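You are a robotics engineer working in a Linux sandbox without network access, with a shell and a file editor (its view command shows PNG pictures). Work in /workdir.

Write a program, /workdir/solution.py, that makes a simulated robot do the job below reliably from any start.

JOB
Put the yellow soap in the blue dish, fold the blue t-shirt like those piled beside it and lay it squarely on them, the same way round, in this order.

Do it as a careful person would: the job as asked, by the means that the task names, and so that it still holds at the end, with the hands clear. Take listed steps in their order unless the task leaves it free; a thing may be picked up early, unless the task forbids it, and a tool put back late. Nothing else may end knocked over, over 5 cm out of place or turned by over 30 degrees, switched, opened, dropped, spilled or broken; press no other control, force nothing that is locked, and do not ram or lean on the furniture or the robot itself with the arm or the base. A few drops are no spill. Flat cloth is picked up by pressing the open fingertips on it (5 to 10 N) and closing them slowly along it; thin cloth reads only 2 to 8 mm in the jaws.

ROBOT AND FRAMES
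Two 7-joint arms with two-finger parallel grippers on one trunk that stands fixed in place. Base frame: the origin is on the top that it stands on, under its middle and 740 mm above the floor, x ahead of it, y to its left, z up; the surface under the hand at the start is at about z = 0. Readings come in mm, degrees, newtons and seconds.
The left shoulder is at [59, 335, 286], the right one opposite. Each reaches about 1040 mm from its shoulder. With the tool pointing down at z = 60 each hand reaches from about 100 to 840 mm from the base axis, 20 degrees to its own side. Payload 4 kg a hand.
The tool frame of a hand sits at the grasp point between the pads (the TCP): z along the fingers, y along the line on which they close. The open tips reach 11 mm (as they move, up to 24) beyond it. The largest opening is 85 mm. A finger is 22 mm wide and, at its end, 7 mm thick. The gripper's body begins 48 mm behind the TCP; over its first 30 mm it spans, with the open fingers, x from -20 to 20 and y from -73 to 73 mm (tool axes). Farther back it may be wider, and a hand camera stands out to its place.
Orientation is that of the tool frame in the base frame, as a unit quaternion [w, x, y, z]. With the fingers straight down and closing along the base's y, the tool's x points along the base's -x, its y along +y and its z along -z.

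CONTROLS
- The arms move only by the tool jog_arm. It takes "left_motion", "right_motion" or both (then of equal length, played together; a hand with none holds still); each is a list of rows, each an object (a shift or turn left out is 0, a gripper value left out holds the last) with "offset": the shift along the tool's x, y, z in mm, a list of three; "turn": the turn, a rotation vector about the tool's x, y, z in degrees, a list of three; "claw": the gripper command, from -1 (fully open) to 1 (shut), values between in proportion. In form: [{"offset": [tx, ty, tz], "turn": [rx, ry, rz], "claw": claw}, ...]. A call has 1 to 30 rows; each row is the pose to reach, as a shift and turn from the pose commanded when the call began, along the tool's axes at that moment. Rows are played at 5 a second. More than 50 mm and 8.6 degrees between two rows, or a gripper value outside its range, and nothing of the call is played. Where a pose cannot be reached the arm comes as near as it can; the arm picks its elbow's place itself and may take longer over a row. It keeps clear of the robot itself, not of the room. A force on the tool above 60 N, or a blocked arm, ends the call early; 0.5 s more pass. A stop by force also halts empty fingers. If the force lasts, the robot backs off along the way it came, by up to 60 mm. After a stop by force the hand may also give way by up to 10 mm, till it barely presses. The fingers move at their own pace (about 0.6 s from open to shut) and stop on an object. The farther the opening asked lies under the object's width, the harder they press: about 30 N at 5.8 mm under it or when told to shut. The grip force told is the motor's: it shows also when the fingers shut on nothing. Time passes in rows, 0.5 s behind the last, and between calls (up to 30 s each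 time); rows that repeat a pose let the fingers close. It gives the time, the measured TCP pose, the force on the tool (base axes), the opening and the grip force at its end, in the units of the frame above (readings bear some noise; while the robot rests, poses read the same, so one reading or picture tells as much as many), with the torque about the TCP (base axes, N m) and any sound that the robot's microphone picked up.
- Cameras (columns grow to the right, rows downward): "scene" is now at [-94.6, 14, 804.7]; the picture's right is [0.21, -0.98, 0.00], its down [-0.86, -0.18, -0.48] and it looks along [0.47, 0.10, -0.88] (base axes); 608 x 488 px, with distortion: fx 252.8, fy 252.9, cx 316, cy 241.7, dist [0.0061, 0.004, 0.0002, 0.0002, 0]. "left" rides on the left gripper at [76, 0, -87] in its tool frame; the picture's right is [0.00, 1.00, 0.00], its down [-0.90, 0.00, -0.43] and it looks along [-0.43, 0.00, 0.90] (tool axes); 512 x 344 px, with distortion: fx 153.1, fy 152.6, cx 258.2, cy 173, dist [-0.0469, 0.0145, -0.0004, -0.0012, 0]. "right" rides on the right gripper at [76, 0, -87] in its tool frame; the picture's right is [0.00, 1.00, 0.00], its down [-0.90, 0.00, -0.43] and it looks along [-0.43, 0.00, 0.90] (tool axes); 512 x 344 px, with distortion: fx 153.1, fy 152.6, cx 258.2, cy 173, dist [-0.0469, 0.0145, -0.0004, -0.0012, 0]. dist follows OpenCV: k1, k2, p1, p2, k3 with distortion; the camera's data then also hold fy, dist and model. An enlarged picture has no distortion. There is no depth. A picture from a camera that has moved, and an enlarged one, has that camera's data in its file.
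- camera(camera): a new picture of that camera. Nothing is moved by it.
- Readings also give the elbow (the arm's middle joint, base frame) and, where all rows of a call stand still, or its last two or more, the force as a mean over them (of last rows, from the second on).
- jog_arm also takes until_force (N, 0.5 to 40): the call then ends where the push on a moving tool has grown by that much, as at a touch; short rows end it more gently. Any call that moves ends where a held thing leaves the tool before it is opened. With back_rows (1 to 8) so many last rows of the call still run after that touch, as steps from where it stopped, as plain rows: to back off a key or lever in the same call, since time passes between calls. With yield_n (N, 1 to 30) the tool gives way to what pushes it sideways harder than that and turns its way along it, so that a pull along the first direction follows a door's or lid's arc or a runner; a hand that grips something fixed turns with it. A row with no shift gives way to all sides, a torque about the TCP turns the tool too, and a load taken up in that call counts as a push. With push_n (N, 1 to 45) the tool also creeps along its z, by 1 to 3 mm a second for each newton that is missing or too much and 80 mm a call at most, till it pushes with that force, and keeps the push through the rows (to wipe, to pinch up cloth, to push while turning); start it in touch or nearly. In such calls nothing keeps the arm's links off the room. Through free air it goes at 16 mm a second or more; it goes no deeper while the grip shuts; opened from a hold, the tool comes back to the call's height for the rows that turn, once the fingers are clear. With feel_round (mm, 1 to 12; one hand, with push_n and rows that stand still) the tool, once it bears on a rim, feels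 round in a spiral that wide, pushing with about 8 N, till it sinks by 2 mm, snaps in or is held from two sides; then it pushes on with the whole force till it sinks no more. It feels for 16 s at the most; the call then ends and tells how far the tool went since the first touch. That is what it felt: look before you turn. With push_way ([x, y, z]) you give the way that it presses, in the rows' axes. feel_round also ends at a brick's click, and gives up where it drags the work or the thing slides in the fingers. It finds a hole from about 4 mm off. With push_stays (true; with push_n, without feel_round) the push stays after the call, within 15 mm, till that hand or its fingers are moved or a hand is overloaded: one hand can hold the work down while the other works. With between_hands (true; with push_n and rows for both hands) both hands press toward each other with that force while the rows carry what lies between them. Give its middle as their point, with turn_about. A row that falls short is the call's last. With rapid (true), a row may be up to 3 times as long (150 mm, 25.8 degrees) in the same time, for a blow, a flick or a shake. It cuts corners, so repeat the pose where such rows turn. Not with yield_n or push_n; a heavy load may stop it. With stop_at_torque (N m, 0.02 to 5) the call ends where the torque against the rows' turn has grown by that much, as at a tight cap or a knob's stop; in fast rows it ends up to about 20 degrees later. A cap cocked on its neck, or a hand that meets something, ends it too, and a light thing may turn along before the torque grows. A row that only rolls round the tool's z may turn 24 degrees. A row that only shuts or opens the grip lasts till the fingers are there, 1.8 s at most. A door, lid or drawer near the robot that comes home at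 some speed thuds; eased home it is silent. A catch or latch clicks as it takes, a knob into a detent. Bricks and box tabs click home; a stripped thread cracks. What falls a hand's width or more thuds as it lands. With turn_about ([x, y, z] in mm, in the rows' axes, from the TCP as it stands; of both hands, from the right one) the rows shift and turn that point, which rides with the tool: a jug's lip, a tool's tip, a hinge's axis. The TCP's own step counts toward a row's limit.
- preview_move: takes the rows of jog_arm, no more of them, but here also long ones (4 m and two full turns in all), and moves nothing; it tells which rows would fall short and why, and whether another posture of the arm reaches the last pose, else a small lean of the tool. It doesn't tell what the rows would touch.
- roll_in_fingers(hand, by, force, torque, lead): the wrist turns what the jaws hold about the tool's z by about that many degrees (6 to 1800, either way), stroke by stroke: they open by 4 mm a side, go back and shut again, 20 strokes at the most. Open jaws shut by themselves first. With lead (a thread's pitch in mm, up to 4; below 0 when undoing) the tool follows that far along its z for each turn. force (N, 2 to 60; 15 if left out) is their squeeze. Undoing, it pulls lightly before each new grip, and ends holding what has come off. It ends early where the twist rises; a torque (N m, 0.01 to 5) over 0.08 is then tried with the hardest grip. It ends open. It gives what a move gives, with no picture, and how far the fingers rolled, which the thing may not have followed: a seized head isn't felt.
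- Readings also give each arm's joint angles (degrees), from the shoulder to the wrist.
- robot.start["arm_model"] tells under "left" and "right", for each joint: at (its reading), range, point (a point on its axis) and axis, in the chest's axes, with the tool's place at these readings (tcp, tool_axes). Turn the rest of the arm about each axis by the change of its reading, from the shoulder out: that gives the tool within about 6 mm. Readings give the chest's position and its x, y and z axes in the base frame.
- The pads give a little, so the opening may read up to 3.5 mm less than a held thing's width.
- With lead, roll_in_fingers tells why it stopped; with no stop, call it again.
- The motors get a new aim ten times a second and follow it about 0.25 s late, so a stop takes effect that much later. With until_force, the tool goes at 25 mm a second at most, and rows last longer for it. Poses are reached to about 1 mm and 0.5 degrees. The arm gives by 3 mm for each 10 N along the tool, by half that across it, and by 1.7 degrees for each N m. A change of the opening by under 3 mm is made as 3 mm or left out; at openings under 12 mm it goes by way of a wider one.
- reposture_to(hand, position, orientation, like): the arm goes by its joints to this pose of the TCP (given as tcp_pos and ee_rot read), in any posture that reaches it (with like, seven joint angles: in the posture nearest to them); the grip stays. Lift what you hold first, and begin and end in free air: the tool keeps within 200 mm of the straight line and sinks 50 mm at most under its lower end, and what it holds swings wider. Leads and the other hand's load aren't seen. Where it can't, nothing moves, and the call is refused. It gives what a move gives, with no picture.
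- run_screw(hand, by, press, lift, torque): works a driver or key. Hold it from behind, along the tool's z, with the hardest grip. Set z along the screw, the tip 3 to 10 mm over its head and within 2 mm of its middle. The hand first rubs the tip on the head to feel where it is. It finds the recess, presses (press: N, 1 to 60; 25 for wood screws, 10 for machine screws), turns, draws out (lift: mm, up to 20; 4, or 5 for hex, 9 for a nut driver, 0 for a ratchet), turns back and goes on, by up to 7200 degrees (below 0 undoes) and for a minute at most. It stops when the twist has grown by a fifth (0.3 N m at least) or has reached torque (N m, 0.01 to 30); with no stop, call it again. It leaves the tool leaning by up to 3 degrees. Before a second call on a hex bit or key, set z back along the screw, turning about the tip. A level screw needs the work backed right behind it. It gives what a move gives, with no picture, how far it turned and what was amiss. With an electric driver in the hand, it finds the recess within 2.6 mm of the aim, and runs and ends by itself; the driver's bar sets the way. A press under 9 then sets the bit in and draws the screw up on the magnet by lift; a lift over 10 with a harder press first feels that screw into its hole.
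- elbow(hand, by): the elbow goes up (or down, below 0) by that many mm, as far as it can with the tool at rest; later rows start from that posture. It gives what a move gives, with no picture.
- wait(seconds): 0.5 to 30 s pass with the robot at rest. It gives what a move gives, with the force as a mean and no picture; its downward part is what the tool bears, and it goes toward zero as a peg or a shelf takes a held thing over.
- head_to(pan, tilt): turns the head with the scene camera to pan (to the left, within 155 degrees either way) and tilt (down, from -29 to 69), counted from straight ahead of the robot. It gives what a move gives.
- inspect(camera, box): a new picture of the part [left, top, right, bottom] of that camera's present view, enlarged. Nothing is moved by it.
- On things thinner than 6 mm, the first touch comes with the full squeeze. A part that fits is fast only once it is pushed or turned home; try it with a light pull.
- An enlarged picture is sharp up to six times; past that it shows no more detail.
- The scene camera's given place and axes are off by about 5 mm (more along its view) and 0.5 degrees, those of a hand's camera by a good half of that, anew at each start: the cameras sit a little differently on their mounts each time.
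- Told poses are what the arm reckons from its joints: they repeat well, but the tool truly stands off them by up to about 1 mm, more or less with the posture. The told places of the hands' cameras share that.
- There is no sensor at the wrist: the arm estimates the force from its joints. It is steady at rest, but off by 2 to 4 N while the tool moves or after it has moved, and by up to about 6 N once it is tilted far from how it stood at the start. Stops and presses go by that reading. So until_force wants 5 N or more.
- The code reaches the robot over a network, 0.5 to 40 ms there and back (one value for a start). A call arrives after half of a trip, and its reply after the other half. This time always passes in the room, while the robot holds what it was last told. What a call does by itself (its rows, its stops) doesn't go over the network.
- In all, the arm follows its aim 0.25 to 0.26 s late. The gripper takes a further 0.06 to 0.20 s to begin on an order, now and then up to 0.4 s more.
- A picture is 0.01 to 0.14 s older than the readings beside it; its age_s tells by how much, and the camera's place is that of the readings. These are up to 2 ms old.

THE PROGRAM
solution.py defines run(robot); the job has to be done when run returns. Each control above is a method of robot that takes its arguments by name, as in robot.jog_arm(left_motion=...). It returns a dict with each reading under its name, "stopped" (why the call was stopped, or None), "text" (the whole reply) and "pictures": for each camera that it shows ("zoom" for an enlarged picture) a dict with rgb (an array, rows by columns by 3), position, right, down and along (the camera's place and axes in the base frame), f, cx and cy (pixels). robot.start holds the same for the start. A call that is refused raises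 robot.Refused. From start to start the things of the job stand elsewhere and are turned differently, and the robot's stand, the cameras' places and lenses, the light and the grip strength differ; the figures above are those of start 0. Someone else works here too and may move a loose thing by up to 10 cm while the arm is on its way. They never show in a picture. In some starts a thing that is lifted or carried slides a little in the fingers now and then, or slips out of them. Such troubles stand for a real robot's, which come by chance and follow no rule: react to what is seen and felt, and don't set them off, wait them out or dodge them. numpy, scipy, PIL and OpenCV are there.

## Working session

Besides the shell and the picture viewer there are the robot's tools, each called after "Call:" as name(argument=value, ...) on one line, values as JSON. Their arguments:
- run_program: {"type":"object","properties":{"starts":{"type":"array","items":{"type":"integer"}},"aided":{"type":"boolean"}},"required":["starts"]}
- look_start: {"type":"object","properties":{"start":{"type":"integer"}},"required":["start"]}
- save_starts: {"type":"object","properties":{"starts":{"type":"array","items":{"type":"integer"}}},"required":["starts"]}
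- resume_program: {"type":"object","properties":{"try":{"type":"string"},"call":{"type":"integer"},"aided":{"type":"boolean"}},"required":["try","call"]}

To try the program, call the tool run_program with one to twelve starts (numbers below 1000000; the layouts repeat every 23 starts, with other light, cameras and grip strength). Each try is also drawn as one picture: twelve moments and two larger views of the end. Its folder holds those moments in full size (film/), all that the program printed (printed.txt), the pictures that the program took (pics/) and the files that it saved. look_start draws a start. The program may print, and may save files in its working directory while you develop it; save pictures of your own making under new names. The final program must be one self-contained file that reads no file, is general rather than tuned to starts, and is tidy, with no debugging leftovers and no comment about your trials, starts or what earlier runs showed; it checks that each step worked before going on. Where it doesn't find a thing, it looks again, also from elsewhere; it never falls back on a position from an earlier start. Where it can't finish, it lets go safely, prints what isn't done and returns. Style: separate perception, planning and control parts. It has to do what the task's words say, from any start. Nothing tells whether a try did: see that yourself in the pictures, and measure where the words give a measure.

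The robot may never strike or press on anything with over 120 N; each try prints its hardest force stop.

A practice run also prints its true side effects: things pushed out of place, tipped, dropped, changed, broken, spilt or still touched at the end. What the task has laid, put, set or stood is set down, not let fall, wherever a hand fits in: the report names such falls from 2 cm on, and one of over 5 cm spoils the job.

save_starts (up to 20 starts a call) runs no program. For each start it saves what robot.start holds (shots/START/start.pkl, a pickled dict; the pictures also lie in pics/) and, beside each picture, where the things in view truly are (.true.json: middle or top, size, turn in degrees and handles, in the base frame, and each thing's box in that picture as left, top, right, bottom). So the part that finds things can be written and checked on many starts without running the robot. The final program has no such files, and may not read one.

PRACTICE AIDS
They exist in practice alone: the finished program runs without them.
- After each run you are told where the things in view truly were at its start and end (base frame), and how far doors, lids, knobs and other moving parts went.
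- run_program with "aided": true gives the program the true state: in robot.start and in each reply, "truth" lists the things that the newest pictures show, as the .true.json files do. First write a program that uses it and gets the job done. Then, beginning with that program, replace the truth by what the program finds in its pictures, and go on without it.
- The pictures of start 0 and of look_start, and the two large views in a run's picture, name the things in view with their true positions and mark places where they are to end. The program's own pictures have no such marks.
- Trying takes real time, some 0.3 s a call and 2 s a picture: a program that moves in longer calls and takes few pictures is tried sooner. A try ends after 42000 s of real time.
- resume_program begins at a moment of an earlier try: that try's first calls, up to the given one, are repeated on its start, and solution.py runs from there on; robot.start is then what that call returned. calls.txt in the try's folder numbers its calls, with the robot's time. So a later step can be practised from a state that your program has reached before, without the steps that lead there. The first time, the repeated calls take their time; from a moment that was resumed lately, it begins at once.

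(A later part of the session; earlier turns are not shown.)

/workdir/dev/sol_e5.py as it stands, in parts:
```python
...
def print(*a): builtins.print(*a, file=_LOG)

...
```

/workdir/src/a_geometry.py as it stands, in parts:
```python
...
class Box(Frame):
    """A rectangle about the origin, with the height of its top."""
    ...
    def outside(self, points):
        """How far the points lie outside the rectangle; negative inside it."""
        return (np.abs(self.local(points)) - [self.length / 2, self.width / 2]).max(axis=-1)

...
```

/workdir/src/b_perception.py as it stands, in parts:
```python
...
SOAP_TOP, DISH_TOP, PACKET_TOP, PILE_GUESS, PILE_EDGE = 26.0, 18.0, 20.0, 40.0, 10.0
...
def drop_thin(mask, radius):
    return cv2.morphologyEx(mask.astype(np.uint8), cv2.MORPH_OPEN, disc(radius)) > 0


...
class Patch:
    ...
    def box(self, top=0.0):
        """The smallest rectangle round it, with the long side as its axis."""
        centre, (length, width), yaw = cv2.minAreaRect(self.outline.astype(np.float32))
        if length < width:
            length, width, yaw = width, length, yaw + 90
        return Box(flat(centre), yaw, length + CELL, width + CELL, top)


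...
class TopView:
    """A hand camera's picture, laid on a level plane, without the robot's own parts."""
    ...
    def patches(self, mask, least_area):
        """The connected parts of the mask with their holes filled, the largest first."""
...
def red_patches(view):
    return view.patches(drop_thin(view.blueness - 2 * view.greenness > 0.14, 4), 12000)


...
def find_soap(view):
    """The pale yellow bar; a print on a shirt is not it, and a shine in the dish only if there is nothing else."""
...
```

```bash
cd /workdir; cat dev/fake2.py; cat dev/ortho.py; cat dev/ptest.py dev/pshow.py dev/views.py; ls runs/011_start12 runs/011_start12/pics | head -80; cat runs/011_start12/log.txt | cut -c1-200 | head -80
```

```text
"""a stand-in robot without cloth physics, to check plans and code before a slow try"""
import sys, pickle, json, importlib.util, numpy as np
from scipy.spatial.transform import Rotation as Rot
G = {}; exec(open('/workdir/src/a_geometry.py').read() + open('/workdir/src/c_arms.py').read(), G)
class Fake:
    class Refused(Exception): pass
    def __init__(s, n):
        s.start = pickle.load(open(f'/workdir/shots/{n}/start.pkl', 'rb')); T = {}
        for c in ['scene', 'left', 'right']:
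            for t in json.load(open(f'/workdir/shots/{n}/pics/000_{c}.true.json'))['things']: T[t['name']] = t
        s.start['truth'] = list(T.values())
        s.A = {h: G['Arm'](s.start, h) for h in ('left', 'right')}; s.q = {h: s.A[h].at.copy() for h in s.A}; s.w = {h: 85. for h in s.A}; s.t = 0; s.notes = []; s.n = 0; s.rp = 0; s.held = 4.
    def rep(s):
        d = dict(s.start); d['clock'] = round(s.t, 1); d['text'] = ''; d['stopped'] = None
        for h, A in s.A.items():
            x, X, _, _ = A.forward(s.q[h]); q = Rot.from_matrix(X).as_quat()
            d[h + '_tcp_pos'] = np.round(x, 1).tolist(); d[h + '_ee_rot'] = [q[3], *q[:3]]; d[h + '_joint angles'] = np.round(s.q[h], 1).tolist(); d[h + '_grip_width'] = round(max(s.w[h], s.held), 1)
            d[h + '_mean force'] = d[h + '_wrist_force']
        return d
    def jog_arm(s, left_motion=None, right_motion=None, **kw):
        s.n += 1
        M = {h: m for h, m in (('left', left_motion), ('right', right_motion)) if m}
        X0 = {h: s.A[h].forward(s.q[h])[:2] for h in M}; n = len(next(iter(M.values()))); assert n <= 30 and all(len(m) == n for m in M.values())
        prev = {h: (np.zeros(3), Rot.identity()) for h in M}; gap = 1e9; lim = 1e9
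        for i in range(n):
            for h, m in M.items():
                o = np.array(m[i]['offset']); r = Rot.from_rotvec(m[i]['turn'], degrees=True); k = 3 if kw.get('rapid') else 1
                assert np.linalg.norm(o - prev[h][0]) <= 50 * k and np.degrees((prev[h][1].inv() * r).magnitude()) <= 8.6 * k, (h, i, o, prev[h][0])
                prev[h] = (o, r)
                s.q[h], ok = s.A[h].solve(s.q[h], G['Pose'](X0[h][0] + X0[h][1] @ o, Rot.from_matrix(X0[h][1]) * r))
                if not ok: s.notes.append(f'call {s.n} short {h} row {i}')
                lim = min(lim, np.minimum(s.q[h] - s.A[h].range[:, 0], s.A[h].range[:, 1] - s.q[h]).min())
                if 'claw' in m[i]: assert -1 <= m[i]['claw'] <= 1; s.w[h] = (1 - m[i]['claw']) * 42.5
            gap = min(gap, G['gap'](*[s.A[h].balls(s.q[h]) for h in s.A]))
        if gap < 12 or lim < 3: s.notes.append(f'call {s.n} gap {gap:.0f} limit {lim:.0f}')
        s.t += n * .2 + .5
        return s.rep()
    def reposture_to(s, hand, position, orientation, like):
        w, x, y, z = orientation; s.n += 1; s.rp += 1
        s.q[hand], _ = s.A[hand].solve(np.array(like), G['Pose'](np.array(position), Rot.from_quat([x, y, z, w]))); s.t += 2.7; return s.rep()
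    def __getattr__(s, k): return lambda **kw: s.rep()
if __name__ == '__main__':
    for n in sys.argv[1:]:
        spec = importlib.util.spec_from_file_location('sol', '/workdir/solution.py'); m = importlib.util.module_from_spec(spec); sys.modules['sol'] = m; spec.loader.exec_module(m)
        f = Fake(int(n)); (getattr(m, 'fake_run', None) or m.run)(f); print(n, 'time', round(f.t), 'calls', f.n, 'repostures', f.rp, f.notes)
import json, sys, numpy as np, cv2
def load(png):
    p=json.load(open(png[:-4]+'.json')); p['rgb']=cv2.imread(png)[:,:,::-1].copy(); return p
def project(p,P):
    d=np.asarray(P,float)-np.array(p['position'])
    z=d@np.array(p['along']); z=np.where(z<1,np.nan,z); x=d@np.array(p['right'])/z; y=d@np.array(p['down'])/z
    k=p.get('dist')
    if k is not None:
        r2=x*x+y*y; g=1+k[0]*r2+k[1]*r2**2+k[4]*r2**3
        x,y=x*g+2*k[2]*x*y+k[3]*(r2+2*x*x), y*g+k[2]*(r2+2*y*y)+2*k[3]*x*y
    return np.stack([p['cx']+p['f']*x,p['cy']+p.get('fy',p['f'])*y],-1)
def ortho(p,z=0,xr=(0,620),yr=(-320,720),s=1.0,grid=True):
    xs=np.arange(xr[1],xr[0],-1/s); ys=np.arange(yr[1],yr[0],-1/s)
    X,Y=np.meshgrid(xs,ys,indexing='ij')
    uv=np.nan_to_num(project(p,np.stack([X,Y,X*0+z],-1)),nan=-10).astype(np.float32)
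    im=cv2.remap(p['rgb'],uv[...,0],uv[...,1],cv2.INTER_CUBIC)
    if grid:
        o=im.copy()
        for x in range(-1000,1000,50):
            r=int(round((xr[1]-x)*s)); c=int(round((yr[1]-x)*s))
            cv2.line(o,(0,r),(im.shape[1],r),(255,255,255),1); cv2.line(o,(c,0),(c,im.shape[0]),(255,255,255),1)
        im=cv2.addWeighted(im,.8,o,.2,0)
        for x in range(-1000,1000,100):
            r=int(round((xr[1]-x)*s)); c=int(round((yr[1]-x)*s))
            cv2.putText(im,str(x),(0,r),0,.35,(255,255,0)); cv2.putText(im,str(x),(c,im.shape[0]-3),0,.35,(255,255,0))
    return im
if __name__=='__main__':
    z,x0,x1,y0,y1,s=map(float,sys.argv[1:7])
    ims=[ortho(load(f),z,(x0,x1),(y0,y1),s) for f in sys.argv[7:]]
    cv2.imwrite('/workdir/dev/m.png',np.hstack(ims)[:,:,::-1])
import pickle, sys, time
exec(open('/workdir/src/a_geometry.py').read()+open('/workdir/src/b_perception.py').read())
def err(r,t,per=180,off=0):
    if not r: return '        NONE           '
    b,whole=r; d=b.origin-flat(t['centre'])
    return '%4.0f%4.0f y%4.0f %3.0fx%3.0f%s'%(d[0],d[1],wrap(b.yaw-t['yaw']-off,per),b.length,b.width,' ' if whole else '*')
for f in sys.argv[1:]:
    V=pickle.load(open(f'/workdir/runs/{f}/views.pkl','rb')); T=V['shirt2'][1]
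    so,di,pi,sh=T['yellow soap'],T['blue dish'],T['folded red t-shirt'],T['blue t-shirt']
    v=lambda n,z: TopView(V[n][0],[],z); t0=time.time()
    o=[f[-2:]]
    for n in ('survey','soap'): o+=['S',err(find_soap(v(n,SOAP_TOP)),so,180,90)]
    for n in ('survey','dish'): o+=['D',err(find_dish(v(n,DISH_TOP)),di)]
    for n in ('survey','pile'): o+=['P',err(find_pile(v(n,39)),pi,360,-90)]
    p=cloth_patch(v('shirt2',3)); yaw=mirror_axis(p); c=np.array(sh['own_corners'])*[1,1,0]
    o+=['C',p.whole,yaw]
    for side,h,k in ((1,0,3),(-1,1,2)):
        w=find_wing(p.outline,yaw,side); o+=[np.round((w.hem_corner-c[h])[:2]).astype(int),np.round((w.cuff_corner-c[k])[:2]).astype(int),round(azimuth(w.outward)),round(azimuth(w.along_cuff))]
    print(*o,round(time.time()-t0,1))
import pickle, sys
exec(open('/workdir/src/a_geometry.py').read()+open('/workdir/src/b_perception.py').read())
from ortho import project
def crop(p,c,yaw,z,r,s):
    F=Frame(flat(c),yaw); U,W=np.meshgrid(np.arange(r,-r,-1/s),np.arange(r,-r,-1/s),indexing='ij')
    uv=np.nan_to_num(project(p,F.origin+U[...,None]*F.along+W[...,None]*F.across+z*UP),nan=-9).astype(np.float32)
    im=cv2.remap(p['rgb'],uv[...,0],uv[...,1],cv2.INTER_CUBIC)
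    px=lambda P:tuple(int(round((r-a)*s)) for a in F.local(P)[::-1])
    return im,px
if __name__=='__main__':
  ims=[]
  for f in sys.argv[1:]:
    V=pickle.load(open(f'/workdir/runs/{f}/views.pkl','rb')); T=V['shirt2'][1]; pi=T['folded red t-shirt']; sh=T['blue t-shirt']
    im,px=crop(V['pile'][0],pi['centre'],pi['yaw']-90,39,160,1.75)
    cv2.polylines(im,[np.array([px(c) for c in Box(flat(pi['centre']),pi['yaw']-90,244,215).corners()])],True,(0,255,0))
    cv2.polylines(im,[np.array([px(c) for c in find_pile(TopView(V['pile'][0],[],39))[0].corners()])],True,(0,0,255))
    ims.append(im)
  im,px=crop(V['shirt2'][0],[320,60,0],0,3,320,.875)
  p=cloth_patch(TopView(V['shirt2'][0],[],3)); cv2.polylines(im,[np.array([px(c) for c in p.outline])],True,(255,0,0))
  for c in sh['own_corners']: cv2.circle(im,px(np.array(c)),3,(0,255,0))
  cv2.imwrite('/workdir/dev/m.png',np.hstack(ims+[im])[:,:,::-1])
import sys, pickle, glob, numpy as np, cv2
name=sys.argv[1]; cols=int(sys.argv[2]); sc=float(sys.argv[3]); ims=[]
for f in sys.argv[4:]:
    V=pickle.load(open(f'/workdir/runs/{f}/views.pkl','rb'))
    for n in name.split(','):
        im=cv2.resize(V[n][0]['rgb'],None,fx=sc,fy=sc,interpolation=cv2.INTER_AREA); cv2.putText(im,f.split('start')[1],(2,12),0,.45,(0,255,0)); ims.append(im)
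while len(ims)%cols: ims.append(ims[0]*0)
cv2.imwrite('m.png',np.vstack([np.hstack(ims[i:i+cols]) for i in range(0,len(ims),cols)])[:,:,::-1])
runs/011_start12:
calls.txt
film
film.png
log.txt
pics
printed.txt
solution.py

runs/011_start12/pics:
000_left.json
000_left.png
000_right.json
000_right.png
000_scene.json
000_scene.png
009_left.json
009_left.png
012_left.json
012_left.png
021_left.json
021_left.png
025_left.json
025_left.png
028_left.json
028_left.png
032_left.json
032_left.png
034_left.json
034_left.png
036_left.json
036_left.png
040_left.json
040_left.png
043_left.json
043_left.png
046_left.json
046_left.png
049_left.json
049_left.png
053_left.json
053_left.png
055_left.json
055_left.png
058_left.json
058_left.png
062_left.json
062_left.png
064_left.json
064_left.png
068_left.json
068_left.png
071_left.json
071_left.png
074_left.json
074_left.png
077_left.json
077_left.png
1 jog t=5.6 real=18 L[308, 454, 413] F[0, 0, 0] w=85.3 g=0.1 
2 rep t=11.9 real=37 L[308, 453, 412] F[0, -1, -1] w=85.3 g=0.0 
3 jog t=16.6 real=52 R[454, -235, 243] F[1, 1, 3] w=85.3 g=0.1 
4 jog t=21.1 real=64 R[392, -430, 234] F[0, 2, 1] w=85.3 g=0.1 
5 rep t=25.9 real=77 R[392, -431, 233] F[-2, 0, 1] w=85.3 g=0.0 
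7 jog t=28.3 real=84 L[213, 510, 294] F[1, 0, 2] w=85.3 g=0.0 
SEEN pile [241, 542] [-24, 235, 212] truth {'centre': [243, 542, 31], 'size': [215, 244, 21], 'yaw': 67, 'tilt': 0, 'foot_top_z': [21, 41]}
9 jog t=31.1 real=95 L[284, 521, 169] F[1, 0, -1] w=0.0 g=30.4 
10 rep t=33.6 real=105 L[285, 523, 170] F[0, 1, 2] w=0.0 g=30.4 
11 jog t=34.5 real=110 L[284, 522, 109] F[1, 0, 1] w=0.0 g=30.6 
12 jog t=37.7 real=127 L[285, 523, 65] F[0, 0, 1] w=0.0 g=30.3 until_force stopped in row 13 (left hand): the force on the tool changed by as much as was asked; the commanded pose now lies on the row'
13 jog t=38.7 real=133 L[284, 522, 120] F[0, 0, 1] w=0.0 g=30.3 
14 jog t=41.2 real=143 L[446, 544, 141] F[0, 0, 1] w=85.3 g=0.1 
SEEN dish [493, 570] [90, 126, 94] truth {'centre': [495, 570, 11], 'size': [120, 90, 22], 'yaw': 90, 'tilt': 0, 'foot_top_z': [0, 22]}
16 jog t=43.3 real=150 L[450, 421, 139] F[0, 1, 1] w=85.3 g=0.2 
17 rep t=44.8 real=155 L[450, 420, 139] F[1, 0, 1] w=85.3 g=0.1 
SEEN soap [506, 432] [27, 77, 47] truth {'centre': [507, 430, 15], 'size': [45, 75, 30], 'yaw': 118, 'tilt': 0, 'foot_top_z': [0, 30]}
19 jog t=46.6 real=163 L[454, 405, 123] F[0, 0, 0] w=85.3 g=0.1 
20 jog t=47.5 real=167 L[451, 402, 88] F[-1, 0, 1] w=85.3 g=0.1 
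22 jog t=48.3 real=171 L[451, 403, 121] F[-1, 0, 0] w=85.3 g=0.0 
23 jog t=50.5 real=178 L[442, 542, 140] F[0, 0, 1] w=85.3 g=0.2 
SEEN dish [493, 570] [90, 124, 94] truth {'centre': [495, 570, 11], 'size': [120, 90, 22], 'yaw': 90, 'tilt': 0, 'foot_top_z': [0, 22]}
25 jog t=52.5 real=187 L[450, 419, 139] F[0, 0, 0] w=85.3 g=0.1 
27 jog t=54.1 real=194 L[377, 405, 153] F[0, 0, 0] w=85.3 g=0.0 
SEEN soap [431, 416] [28, 77, 46] truth {'centre': [432, 415, 15], 'size': [45, 75, 30], 'yaw': 118, 'tilt': 0, 'foot_top_z': [0, 30]}
29 jog t=55.9 real=201 L[378, 389, 122] F[0, 1, 1] w=85.3 g=0.0 
30 jog t=56.9 real=204 L[376, 387, 88] F[0, 0, 1] w=85.3 g=0.0 
32 jog t=57.6 real=207 L[376, 387, 121] F[1, 1, 0] w=85.3 g=0.0 
33 jog t=59.8 real=213 L[442, 543, 140] F[0, 0, 1] w=85.3 g=0.1 
SEEN dish [493, 570] [90, 126, 94] truth {'centre': [495, 570, 11], 'size': [120, 90, 22], 'yaw': 90, 'tilt': 0, 'foot_top_z': [0, 22]}
35 jog t=61.8 real=219 L[374, 402, 139] F[0, 1, 0] w=85.3 g=0.0 
SEEN soap [431, 416] [29, 77, 46] truth {'centre': [432, 415, 15], 'size': [45, 75, 30], 'yaw': 118, 'tilt': 0, 'foot_top_z': [0, 30]}
37 jog t=63.6 real=224 L[379, 388, 123] F[1, 0, 1] w=85.3 g=0.0 
38 jog t=64.6 real=227 L[376, 386, 88] F[0, 1, 0] w=85.3 g=0.0 
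40 jog t=65.4 real=230 L[377, 386, 120] F[0, 0, 0] w=85.3 g=0.0 
41 jog t=67.5 real=236 L[442, 542, 141] F[0, 0, 0] w=85.3 g=0.1 
SEEN dish [493, 570] [90, 124, 94] truth {'centre': [495, 570, 11], 'size': [120, 90, 22], 'yaw': 90, 'tilt': 0, 'foot_top_z': [0, 22]}
43 jog t=69.5 real=243 L[374, 402, 139] F[0, 0, 1] w=85.3 g=0.0 
SEEN soap [430, 416] [27, 77, 46] truth {'centre': [432, 415, 15], 'size': [45, 75, 30], 'yaw': 118, 'tilt': 0, 'foot_top_z': [0, 30]}
45 jog t=71.3 real=249 L[378, 389, 123] F[0, 2, 0] w=85.3 g=0.1 
46 jog t=72.3 real=252 L[375, 387, 88] F[0, 0, 1] w=85.3 g=0.0 
48 jog t=73.0 real=255 L[374, 388, 120] F[0, 0, 0] w=85.3 g=0.1 
49 jog t=75.2 real=262 L[443, 542, 141] F[0, 0, 0] w=85.3 g=0.1 
SEEN dish [494, 570] [90, 124, 94] truth {'centre': [495, 570, 11], 'size': [120, 90, 22], 'yaw': 90, 'tilt': 0, 'foot_top_z': [0, 22]}
51 jog t=77.2 real=269 L[374, 403, 139] F[0, 0, 0] w=85.3 g=0.1 
SEEN soap [430, 416] [28, 77, 46] truth {'centre': [432, 415, 15], 'size': [45, 75, 30], 'yaw': 118, 'tilt': 0, 'foot_top_z': [0, 30]}
53 jog t=79.0 real=275 L[378, 388, 123] F[0, 0, 1] w=85.3 g=0.2 
54 jog t=80.0 real=278 L[375, 387, 89] F[0, 0, 0] w=85.3 g=0.0 
56 jog t=80.8 real=282 L[376, 387, 120] F[2, 0, 0] w=85.3 g=0.1 
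57 jog t=82.9 real=288 L[444, 543, 140] F[0, 0, 0] w=85.3 g=0.1 
SEEN dish [493, 570] [90, 126, 94] truth {'centre': [495, 570, 11], 'size': [120, 90, 22], 'yaw': 90, 'tilt': 0, 'foot_top_z': [0, 22]}
59 jog t=84.9 real=294 L[374, 402, 139] F[1, 0, 0] w=85.3 g=0.1 
SEEN soap [431, 416] [28, 77, 46] truth {'centre': [432, 415, 15], 'size': [45, 75, 30], 'yaw': 118, 'tilt': 0, 'foot_top_z': [0, 30]}
61 jog t=86.7 real=301 L[378, 388, 123] F[0, 0, 0] w=85.3 g=0.0 
62 jog t=87.7 real=303 L[375, 386, 88] F[0, 0, 0] w=85.3 g=0.1 
```

```bash
cd /workdir; cat dev/mont.py; cat runs/011_start12/pics/034_left.json; for s in 13 14 16 17; do echo == $s; ls runs/011_start$s/pics | grep png | tr '\n' ' '; done; cd dev; python3 - <<'E'
import cv2, numpy as np
fs=['011_start12/pics/032_left','011_start12/pics/034_left']
import glob
for s in (14,16,17):
    fs.append(sorted(glob.glob(f'../runs/011_start{s}/pics/*_left.png'))[7][8:-4])
fs.append(sorted(glob.glob(f'../runs/011_start13/pics/*_left.png'))[1][8:-4])
print(fs)
ims=[cv2.imread('../runs/'+f+'.png') for f in fs]
cv2.imwrite('m.png',np.vstack([np.hstack(ims[:3]),np.hstack(ims[3:])]))
E
```

```text
import sys
from PIL import Image, ImageDraw
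def mont(files, out, cols=3, w=None):
    ims=[Image.open(f).convert('RGB') for f in files]
    if w: ims=[i.resize((w,int(i.height*w/i.width)),Image.LANCZOS) for i in ims]
    W=max(i.width for i in ims); H=max(i.height for i in ims)
    rows=(len(ims)+cols-1)//cols
    M=Image.new('RGB',(W*min(cols,len(ims)),H*rows))
    for k,(i,f) in enumerate(zip(ims,files)):
        ImageDraw.Draw(i).text((3,3),f.split('/')[-1],fill=(0,255,0))
        M.paste(i,(W*(k%cols),H*(k//cols)))
    M.save(out)
if __name__=='__main__':
    mont(sys.argv[3:],'/workdir/dev/m.png',int(sys.argv[1]),int(sys.argv[2]))
{"position": [524.5, 433.8, 226.0], "right": [0.2219, -0.9751, -0.0039], "down": [-0.8797, -0.2019, 0.4305], "along": [-0.4206, -0.092, -0.9026], "f": 153.1, "cx": 258.2, "cy": 173.0, "fy": 152.6, "dist": [-0.0469, 0.0145, -0.0004, -0.0012, 0], "model": "radial", "age_s": 0.039}== 13
000_left.png 000_right.png 000_scene.png 010_left.png 012_left.png 020_right.png 024_right.png 030_left.png 034_left.png 045_left.png 047_left.png 051_left.png 057_left.png 064_left.png 069_right.png 073_right.png 080_left.png == 14
000_left.png 000_right.png 000_scene.png 009_left.png 012_left.png 022_left.png 025_left.png 028_left.png 035_left.png 042_left.png 043_left.png 047_left.png 054_right.png 058_right.png 065_left.png 069_left.png 074_right.png 078_right.png == 16
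000_left.png 000_right.png 000_scene.png 009_left.png 012_left.png 022_left.png 024_left.png 028_left.png 034_left.png 042_left.png 043_left.png 047_left.png 053_right.png 058_right.png 065_left.png 069_left.png 074_right.png 078_right.png == 17
000_left.png 000_right.png 000_scene.png 009_left.png 011_left.png 021_left.png 023_left.png 027_left.png 033_left.png 041_left.png 042_left.png 046_left.png 052_right.png 057_right.png 064_left.png 068_left.png 073_right.png 077_right.png ['011_start12/pics/032_left', '011_start12/pics/034_left', '011_start14/pics/042_left', '011_start16/pics/042_left', '011_start17/pics/041_left', '011_start13/pics/010_left']
```

View /workdir/dev/m.png

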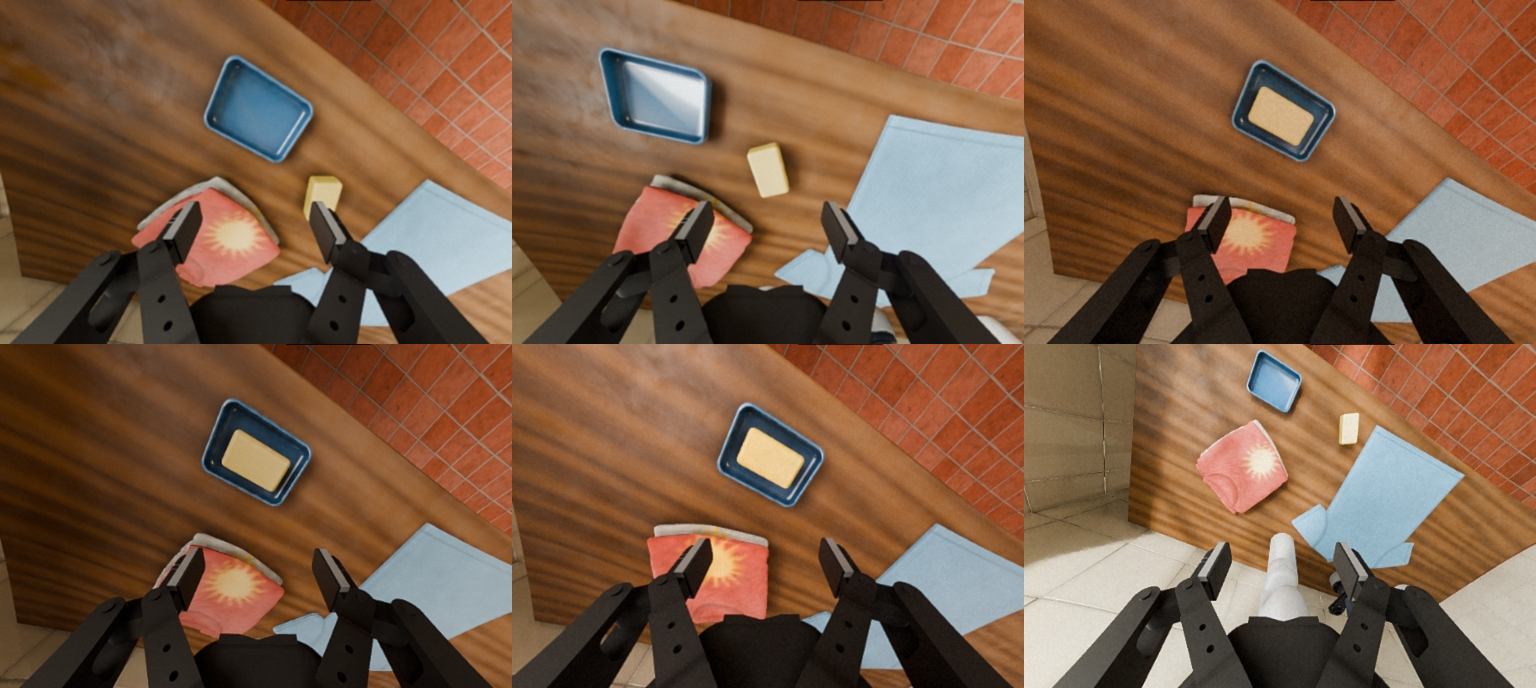

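```bash
cd /workdir/dev; cat > pl.py <<'E'
import pickle, sys, time, json, glob
exec(open('/workdir/src/a_geometry.py').read()+open('/workdir/src/b_perception.py').read())
def load(png):
    p=json.load(open(png[:-4]+'.json')); p['rgb']=cv2.imread(png)[:,:,::-1].copy()
    for k in ('position','right','down','along'): p[k]=np.array(p[k],float)
    return p
def sh(s):
    if s is None: return 'None'
    b=s.box; return '(%.0f %.0f y%.0f %.0fx%.0f%s)'%(b.origin[0],b.origin[1],b.yaw,b.length,b.width,'' if s.patch.whole else '*')
def topimg(v): return np.clip(np.dstack([v.blue,v.green,v.red])*v.seen[...,None],0,255).astype(np.uint8)
E
python3 - <<'E'
exec(open('pl.py').read())
for f in sorted(glob.glob('../runs/011_start12/pics/*_left.png'))[1:10]:
    p=load(f); print(f[-12:], p['position'], sh(find_soap(TopView(p,[],SOAP_TOP))))
p=load('../runs/011_start12/pics/036_left.png'); v=TopView(p,[],SOAP_TOP)
pale = (v.greenness > -0.19) & (v.blueness < 0.02) & (v.green > np.median(v.green[v.seen]))
print([(q.box().origin.round(), round(q.box().length), round(q.box().width), q.area, q.whole) for q in v.patches(drop_thin(pale,10),1500)])
print([(q.box().origin.round(), round(q.box().length), round(q.box().width), q.area, q.whole) for q in red_patches(v)])
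p2=load('../runs/011_start13/pics/010_left.png'); v2=TopView(p2,[],30)
print([(q.box().origin.round(), round(q.box().length), round(q.box().width), q.area, q.whole) for q in red_patches(v2)])
f=v2.blueness-2*v2.greenness
p3=load('../runs/011_start14/pics/042_left.png'); v3=TopView(p3,[],18)
m=((v3.blueness > 0.4) & (v3.greenness > 0.2) & (v3.blue > 40))
cv2.imwrite('m.png',np.vstack([np.hstack([topimg(v),topimg(v2),topimg(v3)]),cv2.cvtColor(np.hstack([pale*255,np.clip(f*400+100,0,255),m*255]).astype(np.uint8),cv2.COLOR_GRAY2BGR)]))
E
```

```text
009_left.png [376.7 485.7 499. ] (507 433 y27 77x49)
012_left.png [262.3 567.  380.4] (-158 897 y13 88x37*)
021_left.png [512.6 579.8 227.6] (505 434 y27 80x57)
025_left.png [524.8 435.7 225.5] (506 432 y27 77x47)
028_left.png [518.7 436.4 174.3] (459 423 y28 72x46*)
032_left.png [508.8 577.2 227.2] None
034_left.png [524.5 433.8 226. ] (433 417 y28 79x47*)
036_left.png [452.  420.6 239.6] (431 416 y28 77x46)
040_left.png [443.7 420.4 174.9] (307 525 y118 78x44*)
[(array([431., 416.,   0.]), 78, 47, np.float64(3256.0), True), (array([312., 519.,   0.]), 69, 44, np.float64(2312.0), False)]
[]
[(array([252., 560.,   0.]), 234, 211, np.float64(37372.0), True)]
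```

View /workdir/dev/m.png

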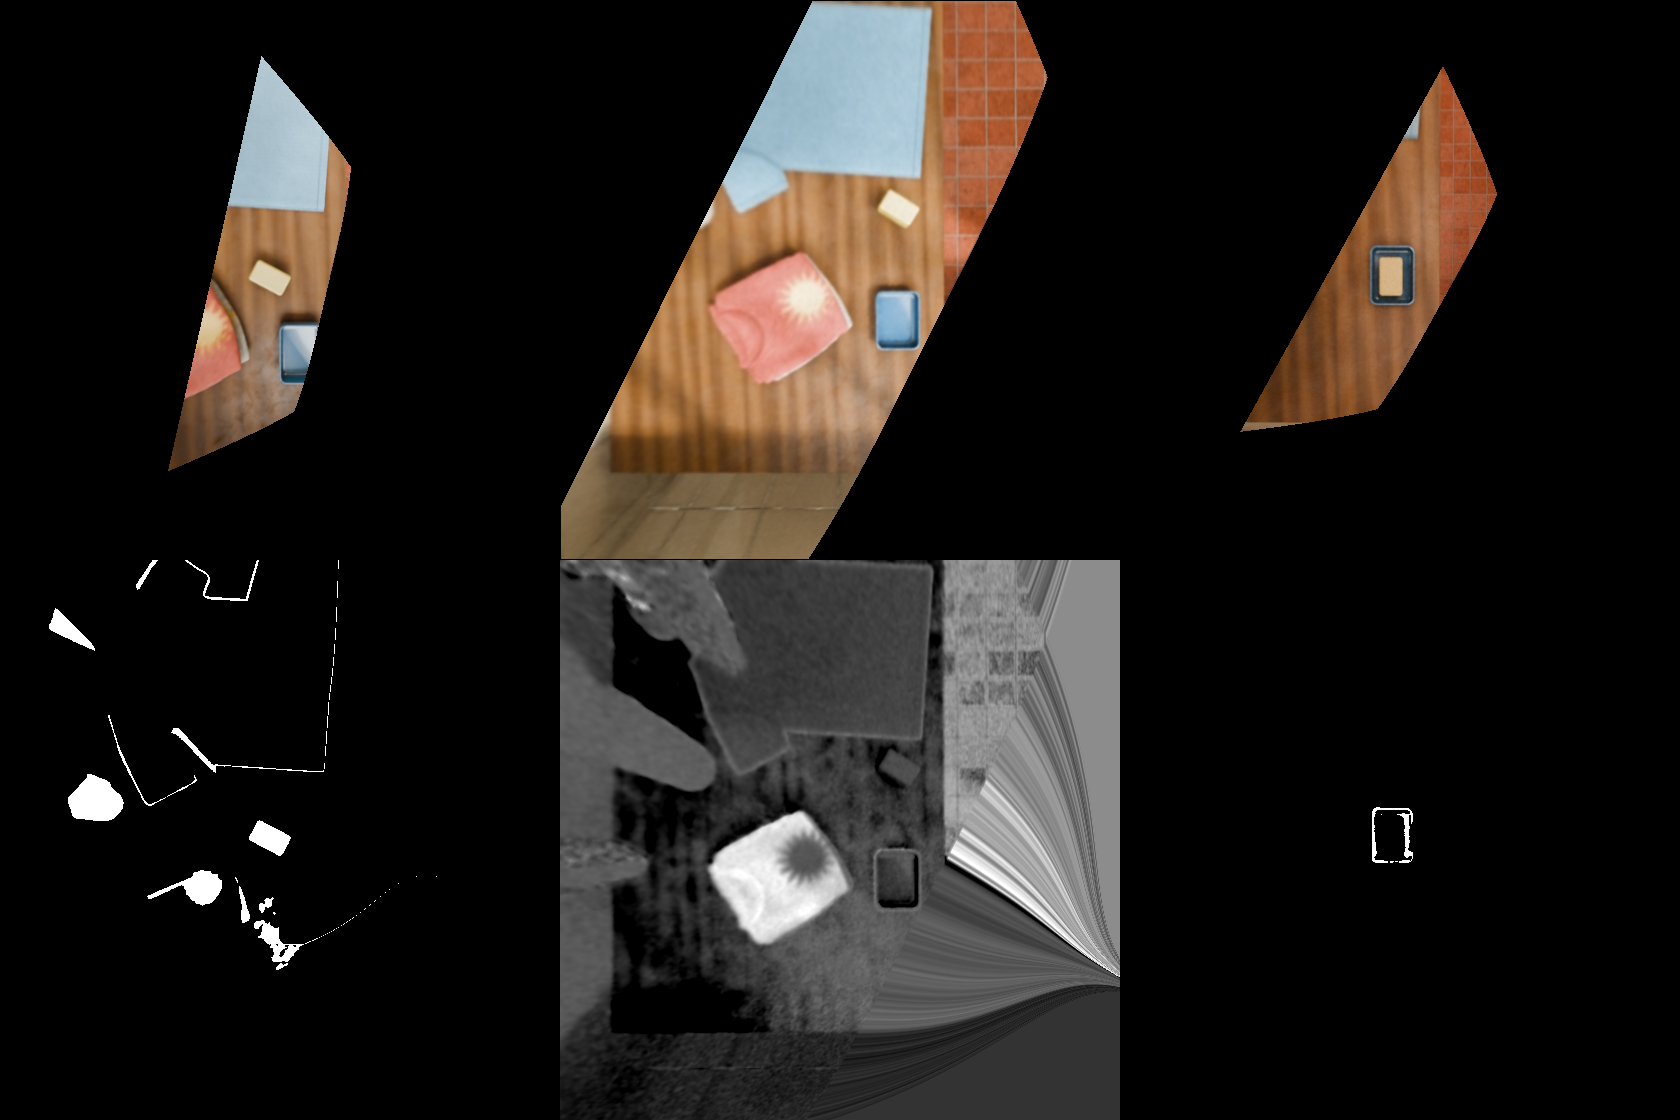

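```bash
cd /workdir/dev; python3 - <<'E'
exec(open('pl.py').read())
D=Box(np.array([495,570,0.]),90,120,90)
for s in range(12,20):
  for f in sorted(glob.glob(f'../runs/011_start{s}/pics/*_left.png'))[1:10]:
    p=load(f)
    if abs(p['position'][1]-578)<15 and abs(p['position'][2]-228)<8:
        v=TopView(p,[],18); o=D.outside(v.cells); m=(o<-1)&(o>-16)&v.seen; w=(o>8)&(o<30)&v.seen
        c=(v.cells[...,1]<200)&(v.cells[...,0]<530)&(v.cells[...,0]>400)&v.seen
        P=lambda a,m:np.percentile(a[m],[5,25,50,95]).round(2) if m.any() else None
        print(s,f[-12:-9],'blue',P(v.blue,m).round(),'bn',P(v.blueness,m),'gn',P(v.greenness,m),'wood',P(v.blueness,w),'cloth',P(v.blueness,c))
E
```

```text
12 021 blue [ 74. 106. 139. 197.] bn [0.21 0.49 0.7  1.12] gn [0.13 0.32 0.48 0.84] wood [-1.12 -0.97 -0.89 -0.68] cloth None
12 032 blue [ 68.  98. 130. 187.] bn [0.2  0.51 0.71 1.13] gn [0.12 0.34 0.49 0.84] wood [-1.11 -0.97 -0.88 -0.68] cloth None
13 045 blue [ 75. 124. 173. 204.] bn [-0.38  0.35  0.54  1.16] gn [-0.18  0.22  0.35  0.84] wood [-0.96 -0.8  -0.69 -0.43] cloth None
13 064 blue [ 55. 106. 131. 205.] bn [-0.41  0.14  0.37  0.8 ] gn [-0.2   0.12  0.26  0.57] wood [-0.95 -0.79 -0.68 -0.43] cloth None
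14 022 blue [ 74.  91. 109. 140.] bn [-0.37  0.27  0.52  0.95] gn [-0.2   0.16  0.35  0.71] wood [-1.22 -1.07 -0.91 -0.72] cloth None
14 042 blue [ 45.  60.  71. 127.] bn [-0.27  0.12  0.28  0.71] gn [-0.15  0.06  0.17  0.5 ] wood [-1.2  -1.05 -0.9  -0.72] cloth None
14 043 blue [ 45.  61.  72. 130.] bn [-0.28  0.12  0.27  0.7 ] gn [-0.15  0.06  0.16  0.49] wood [-1.19 -1.05 -0.91 -0.72] cloth None
15 021 blue [ 66. 112. 147. 199.] bn [-0.28  0.36  0.68  1.27] gn [-0.16  0.22  0.45  0.94] wood [-0.94 -0.82 -0.64 -0.36] cloth None
15 041 blue [ 40.  86. 108. 178.] bn [-0.41  0.15  0.48  1.04] gn [-0.22  0.11  0.31  0.74] wood [-0.95 -0.82 -0.65 -0.37] cloth None
16 022 blue [ 56.  81. 109. 158.] bn [-0.05  0.45  0.72  1.23] gn [-0.04  0.28  0.48  0.93] wood [-1.23 -1.05 -0.93 -0.76] cloth None
16 042 blue [ 36.  48.  60. 122.] bn [-0.59  0.07  0.41  0.93] gn [-0.23  0.03  0.25  0.64] wood [-1.25 -1.05 -0.94 -0.78] cloth None
16 043 blue [ 39.  53.  65. 132.] bn [-0.58  0.07  0.41  0.91] gn [-0.23  0.03  0.26  0.63] wood [-1.23 -1.04 -0.93 -0.77] cloth None
17 021 blue [ 65. 101. 121. 161.] bn [-0.04  0.55  0.74  1.11] gn [-0.05  0.34  0.49  0.79] wood [-1.24 -1.04 -0.91 -0.62] cloth None
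17 041 blue [ 46.  68.  86. 149.] bn [-0.3   0.3   0.48  0.94] gn [-0.17  0.17  0.28  0.63] wood [-1.22 -1.02 -0.89 -0.6 ] cloth None
17 042 blue [ 45.  67.  84. 146.] bn [-0.3   0.3   0.49  0.94] gn [-0.18  0.17  0.28  0.64] wood [-1.22 -1.03 -0.89 -0.6 ] cloth None
18 021 blue [ 80. 102. 124. 158.] bn [0.21 0.47 0.63 1.01] gn [0.11 0.28 0.41 0.71] wood [-1.06 -0.91 -0.74 -0.54] cloth None
18 042 blue [ 51.  64.  76. 132.] bn [0.07 0.31 0.48 0.85] gn [0.02 0.17 0.29 0.57] wood [-1.06 -0.9  -0.74 -0.54] cloth None
18 043 blue [ 48.  59.  71. 124.] bn [0.06 0.31 0.48 0.86] gn [0.01 0.17 0.29 0.58] wood [-1.07 -0.91 -0.74 -0.55] cloth None
19 021 blue [ 85. 109. 127. 164.] bn [0.09 0.45 0.66 1.23] gn [0.05 0.28 0.44 0.91] wood [-1.06 -0.94 -0.79 -0.57] cloth None
19 042 blue [ 55.  73.  85. 148.] bn [0.07 0.3  0.51 0.97] gn [0.04 0.17 0.33 0.7 ] wood [-1.05 -0.93 -0.79 -0.57] cloth None
```

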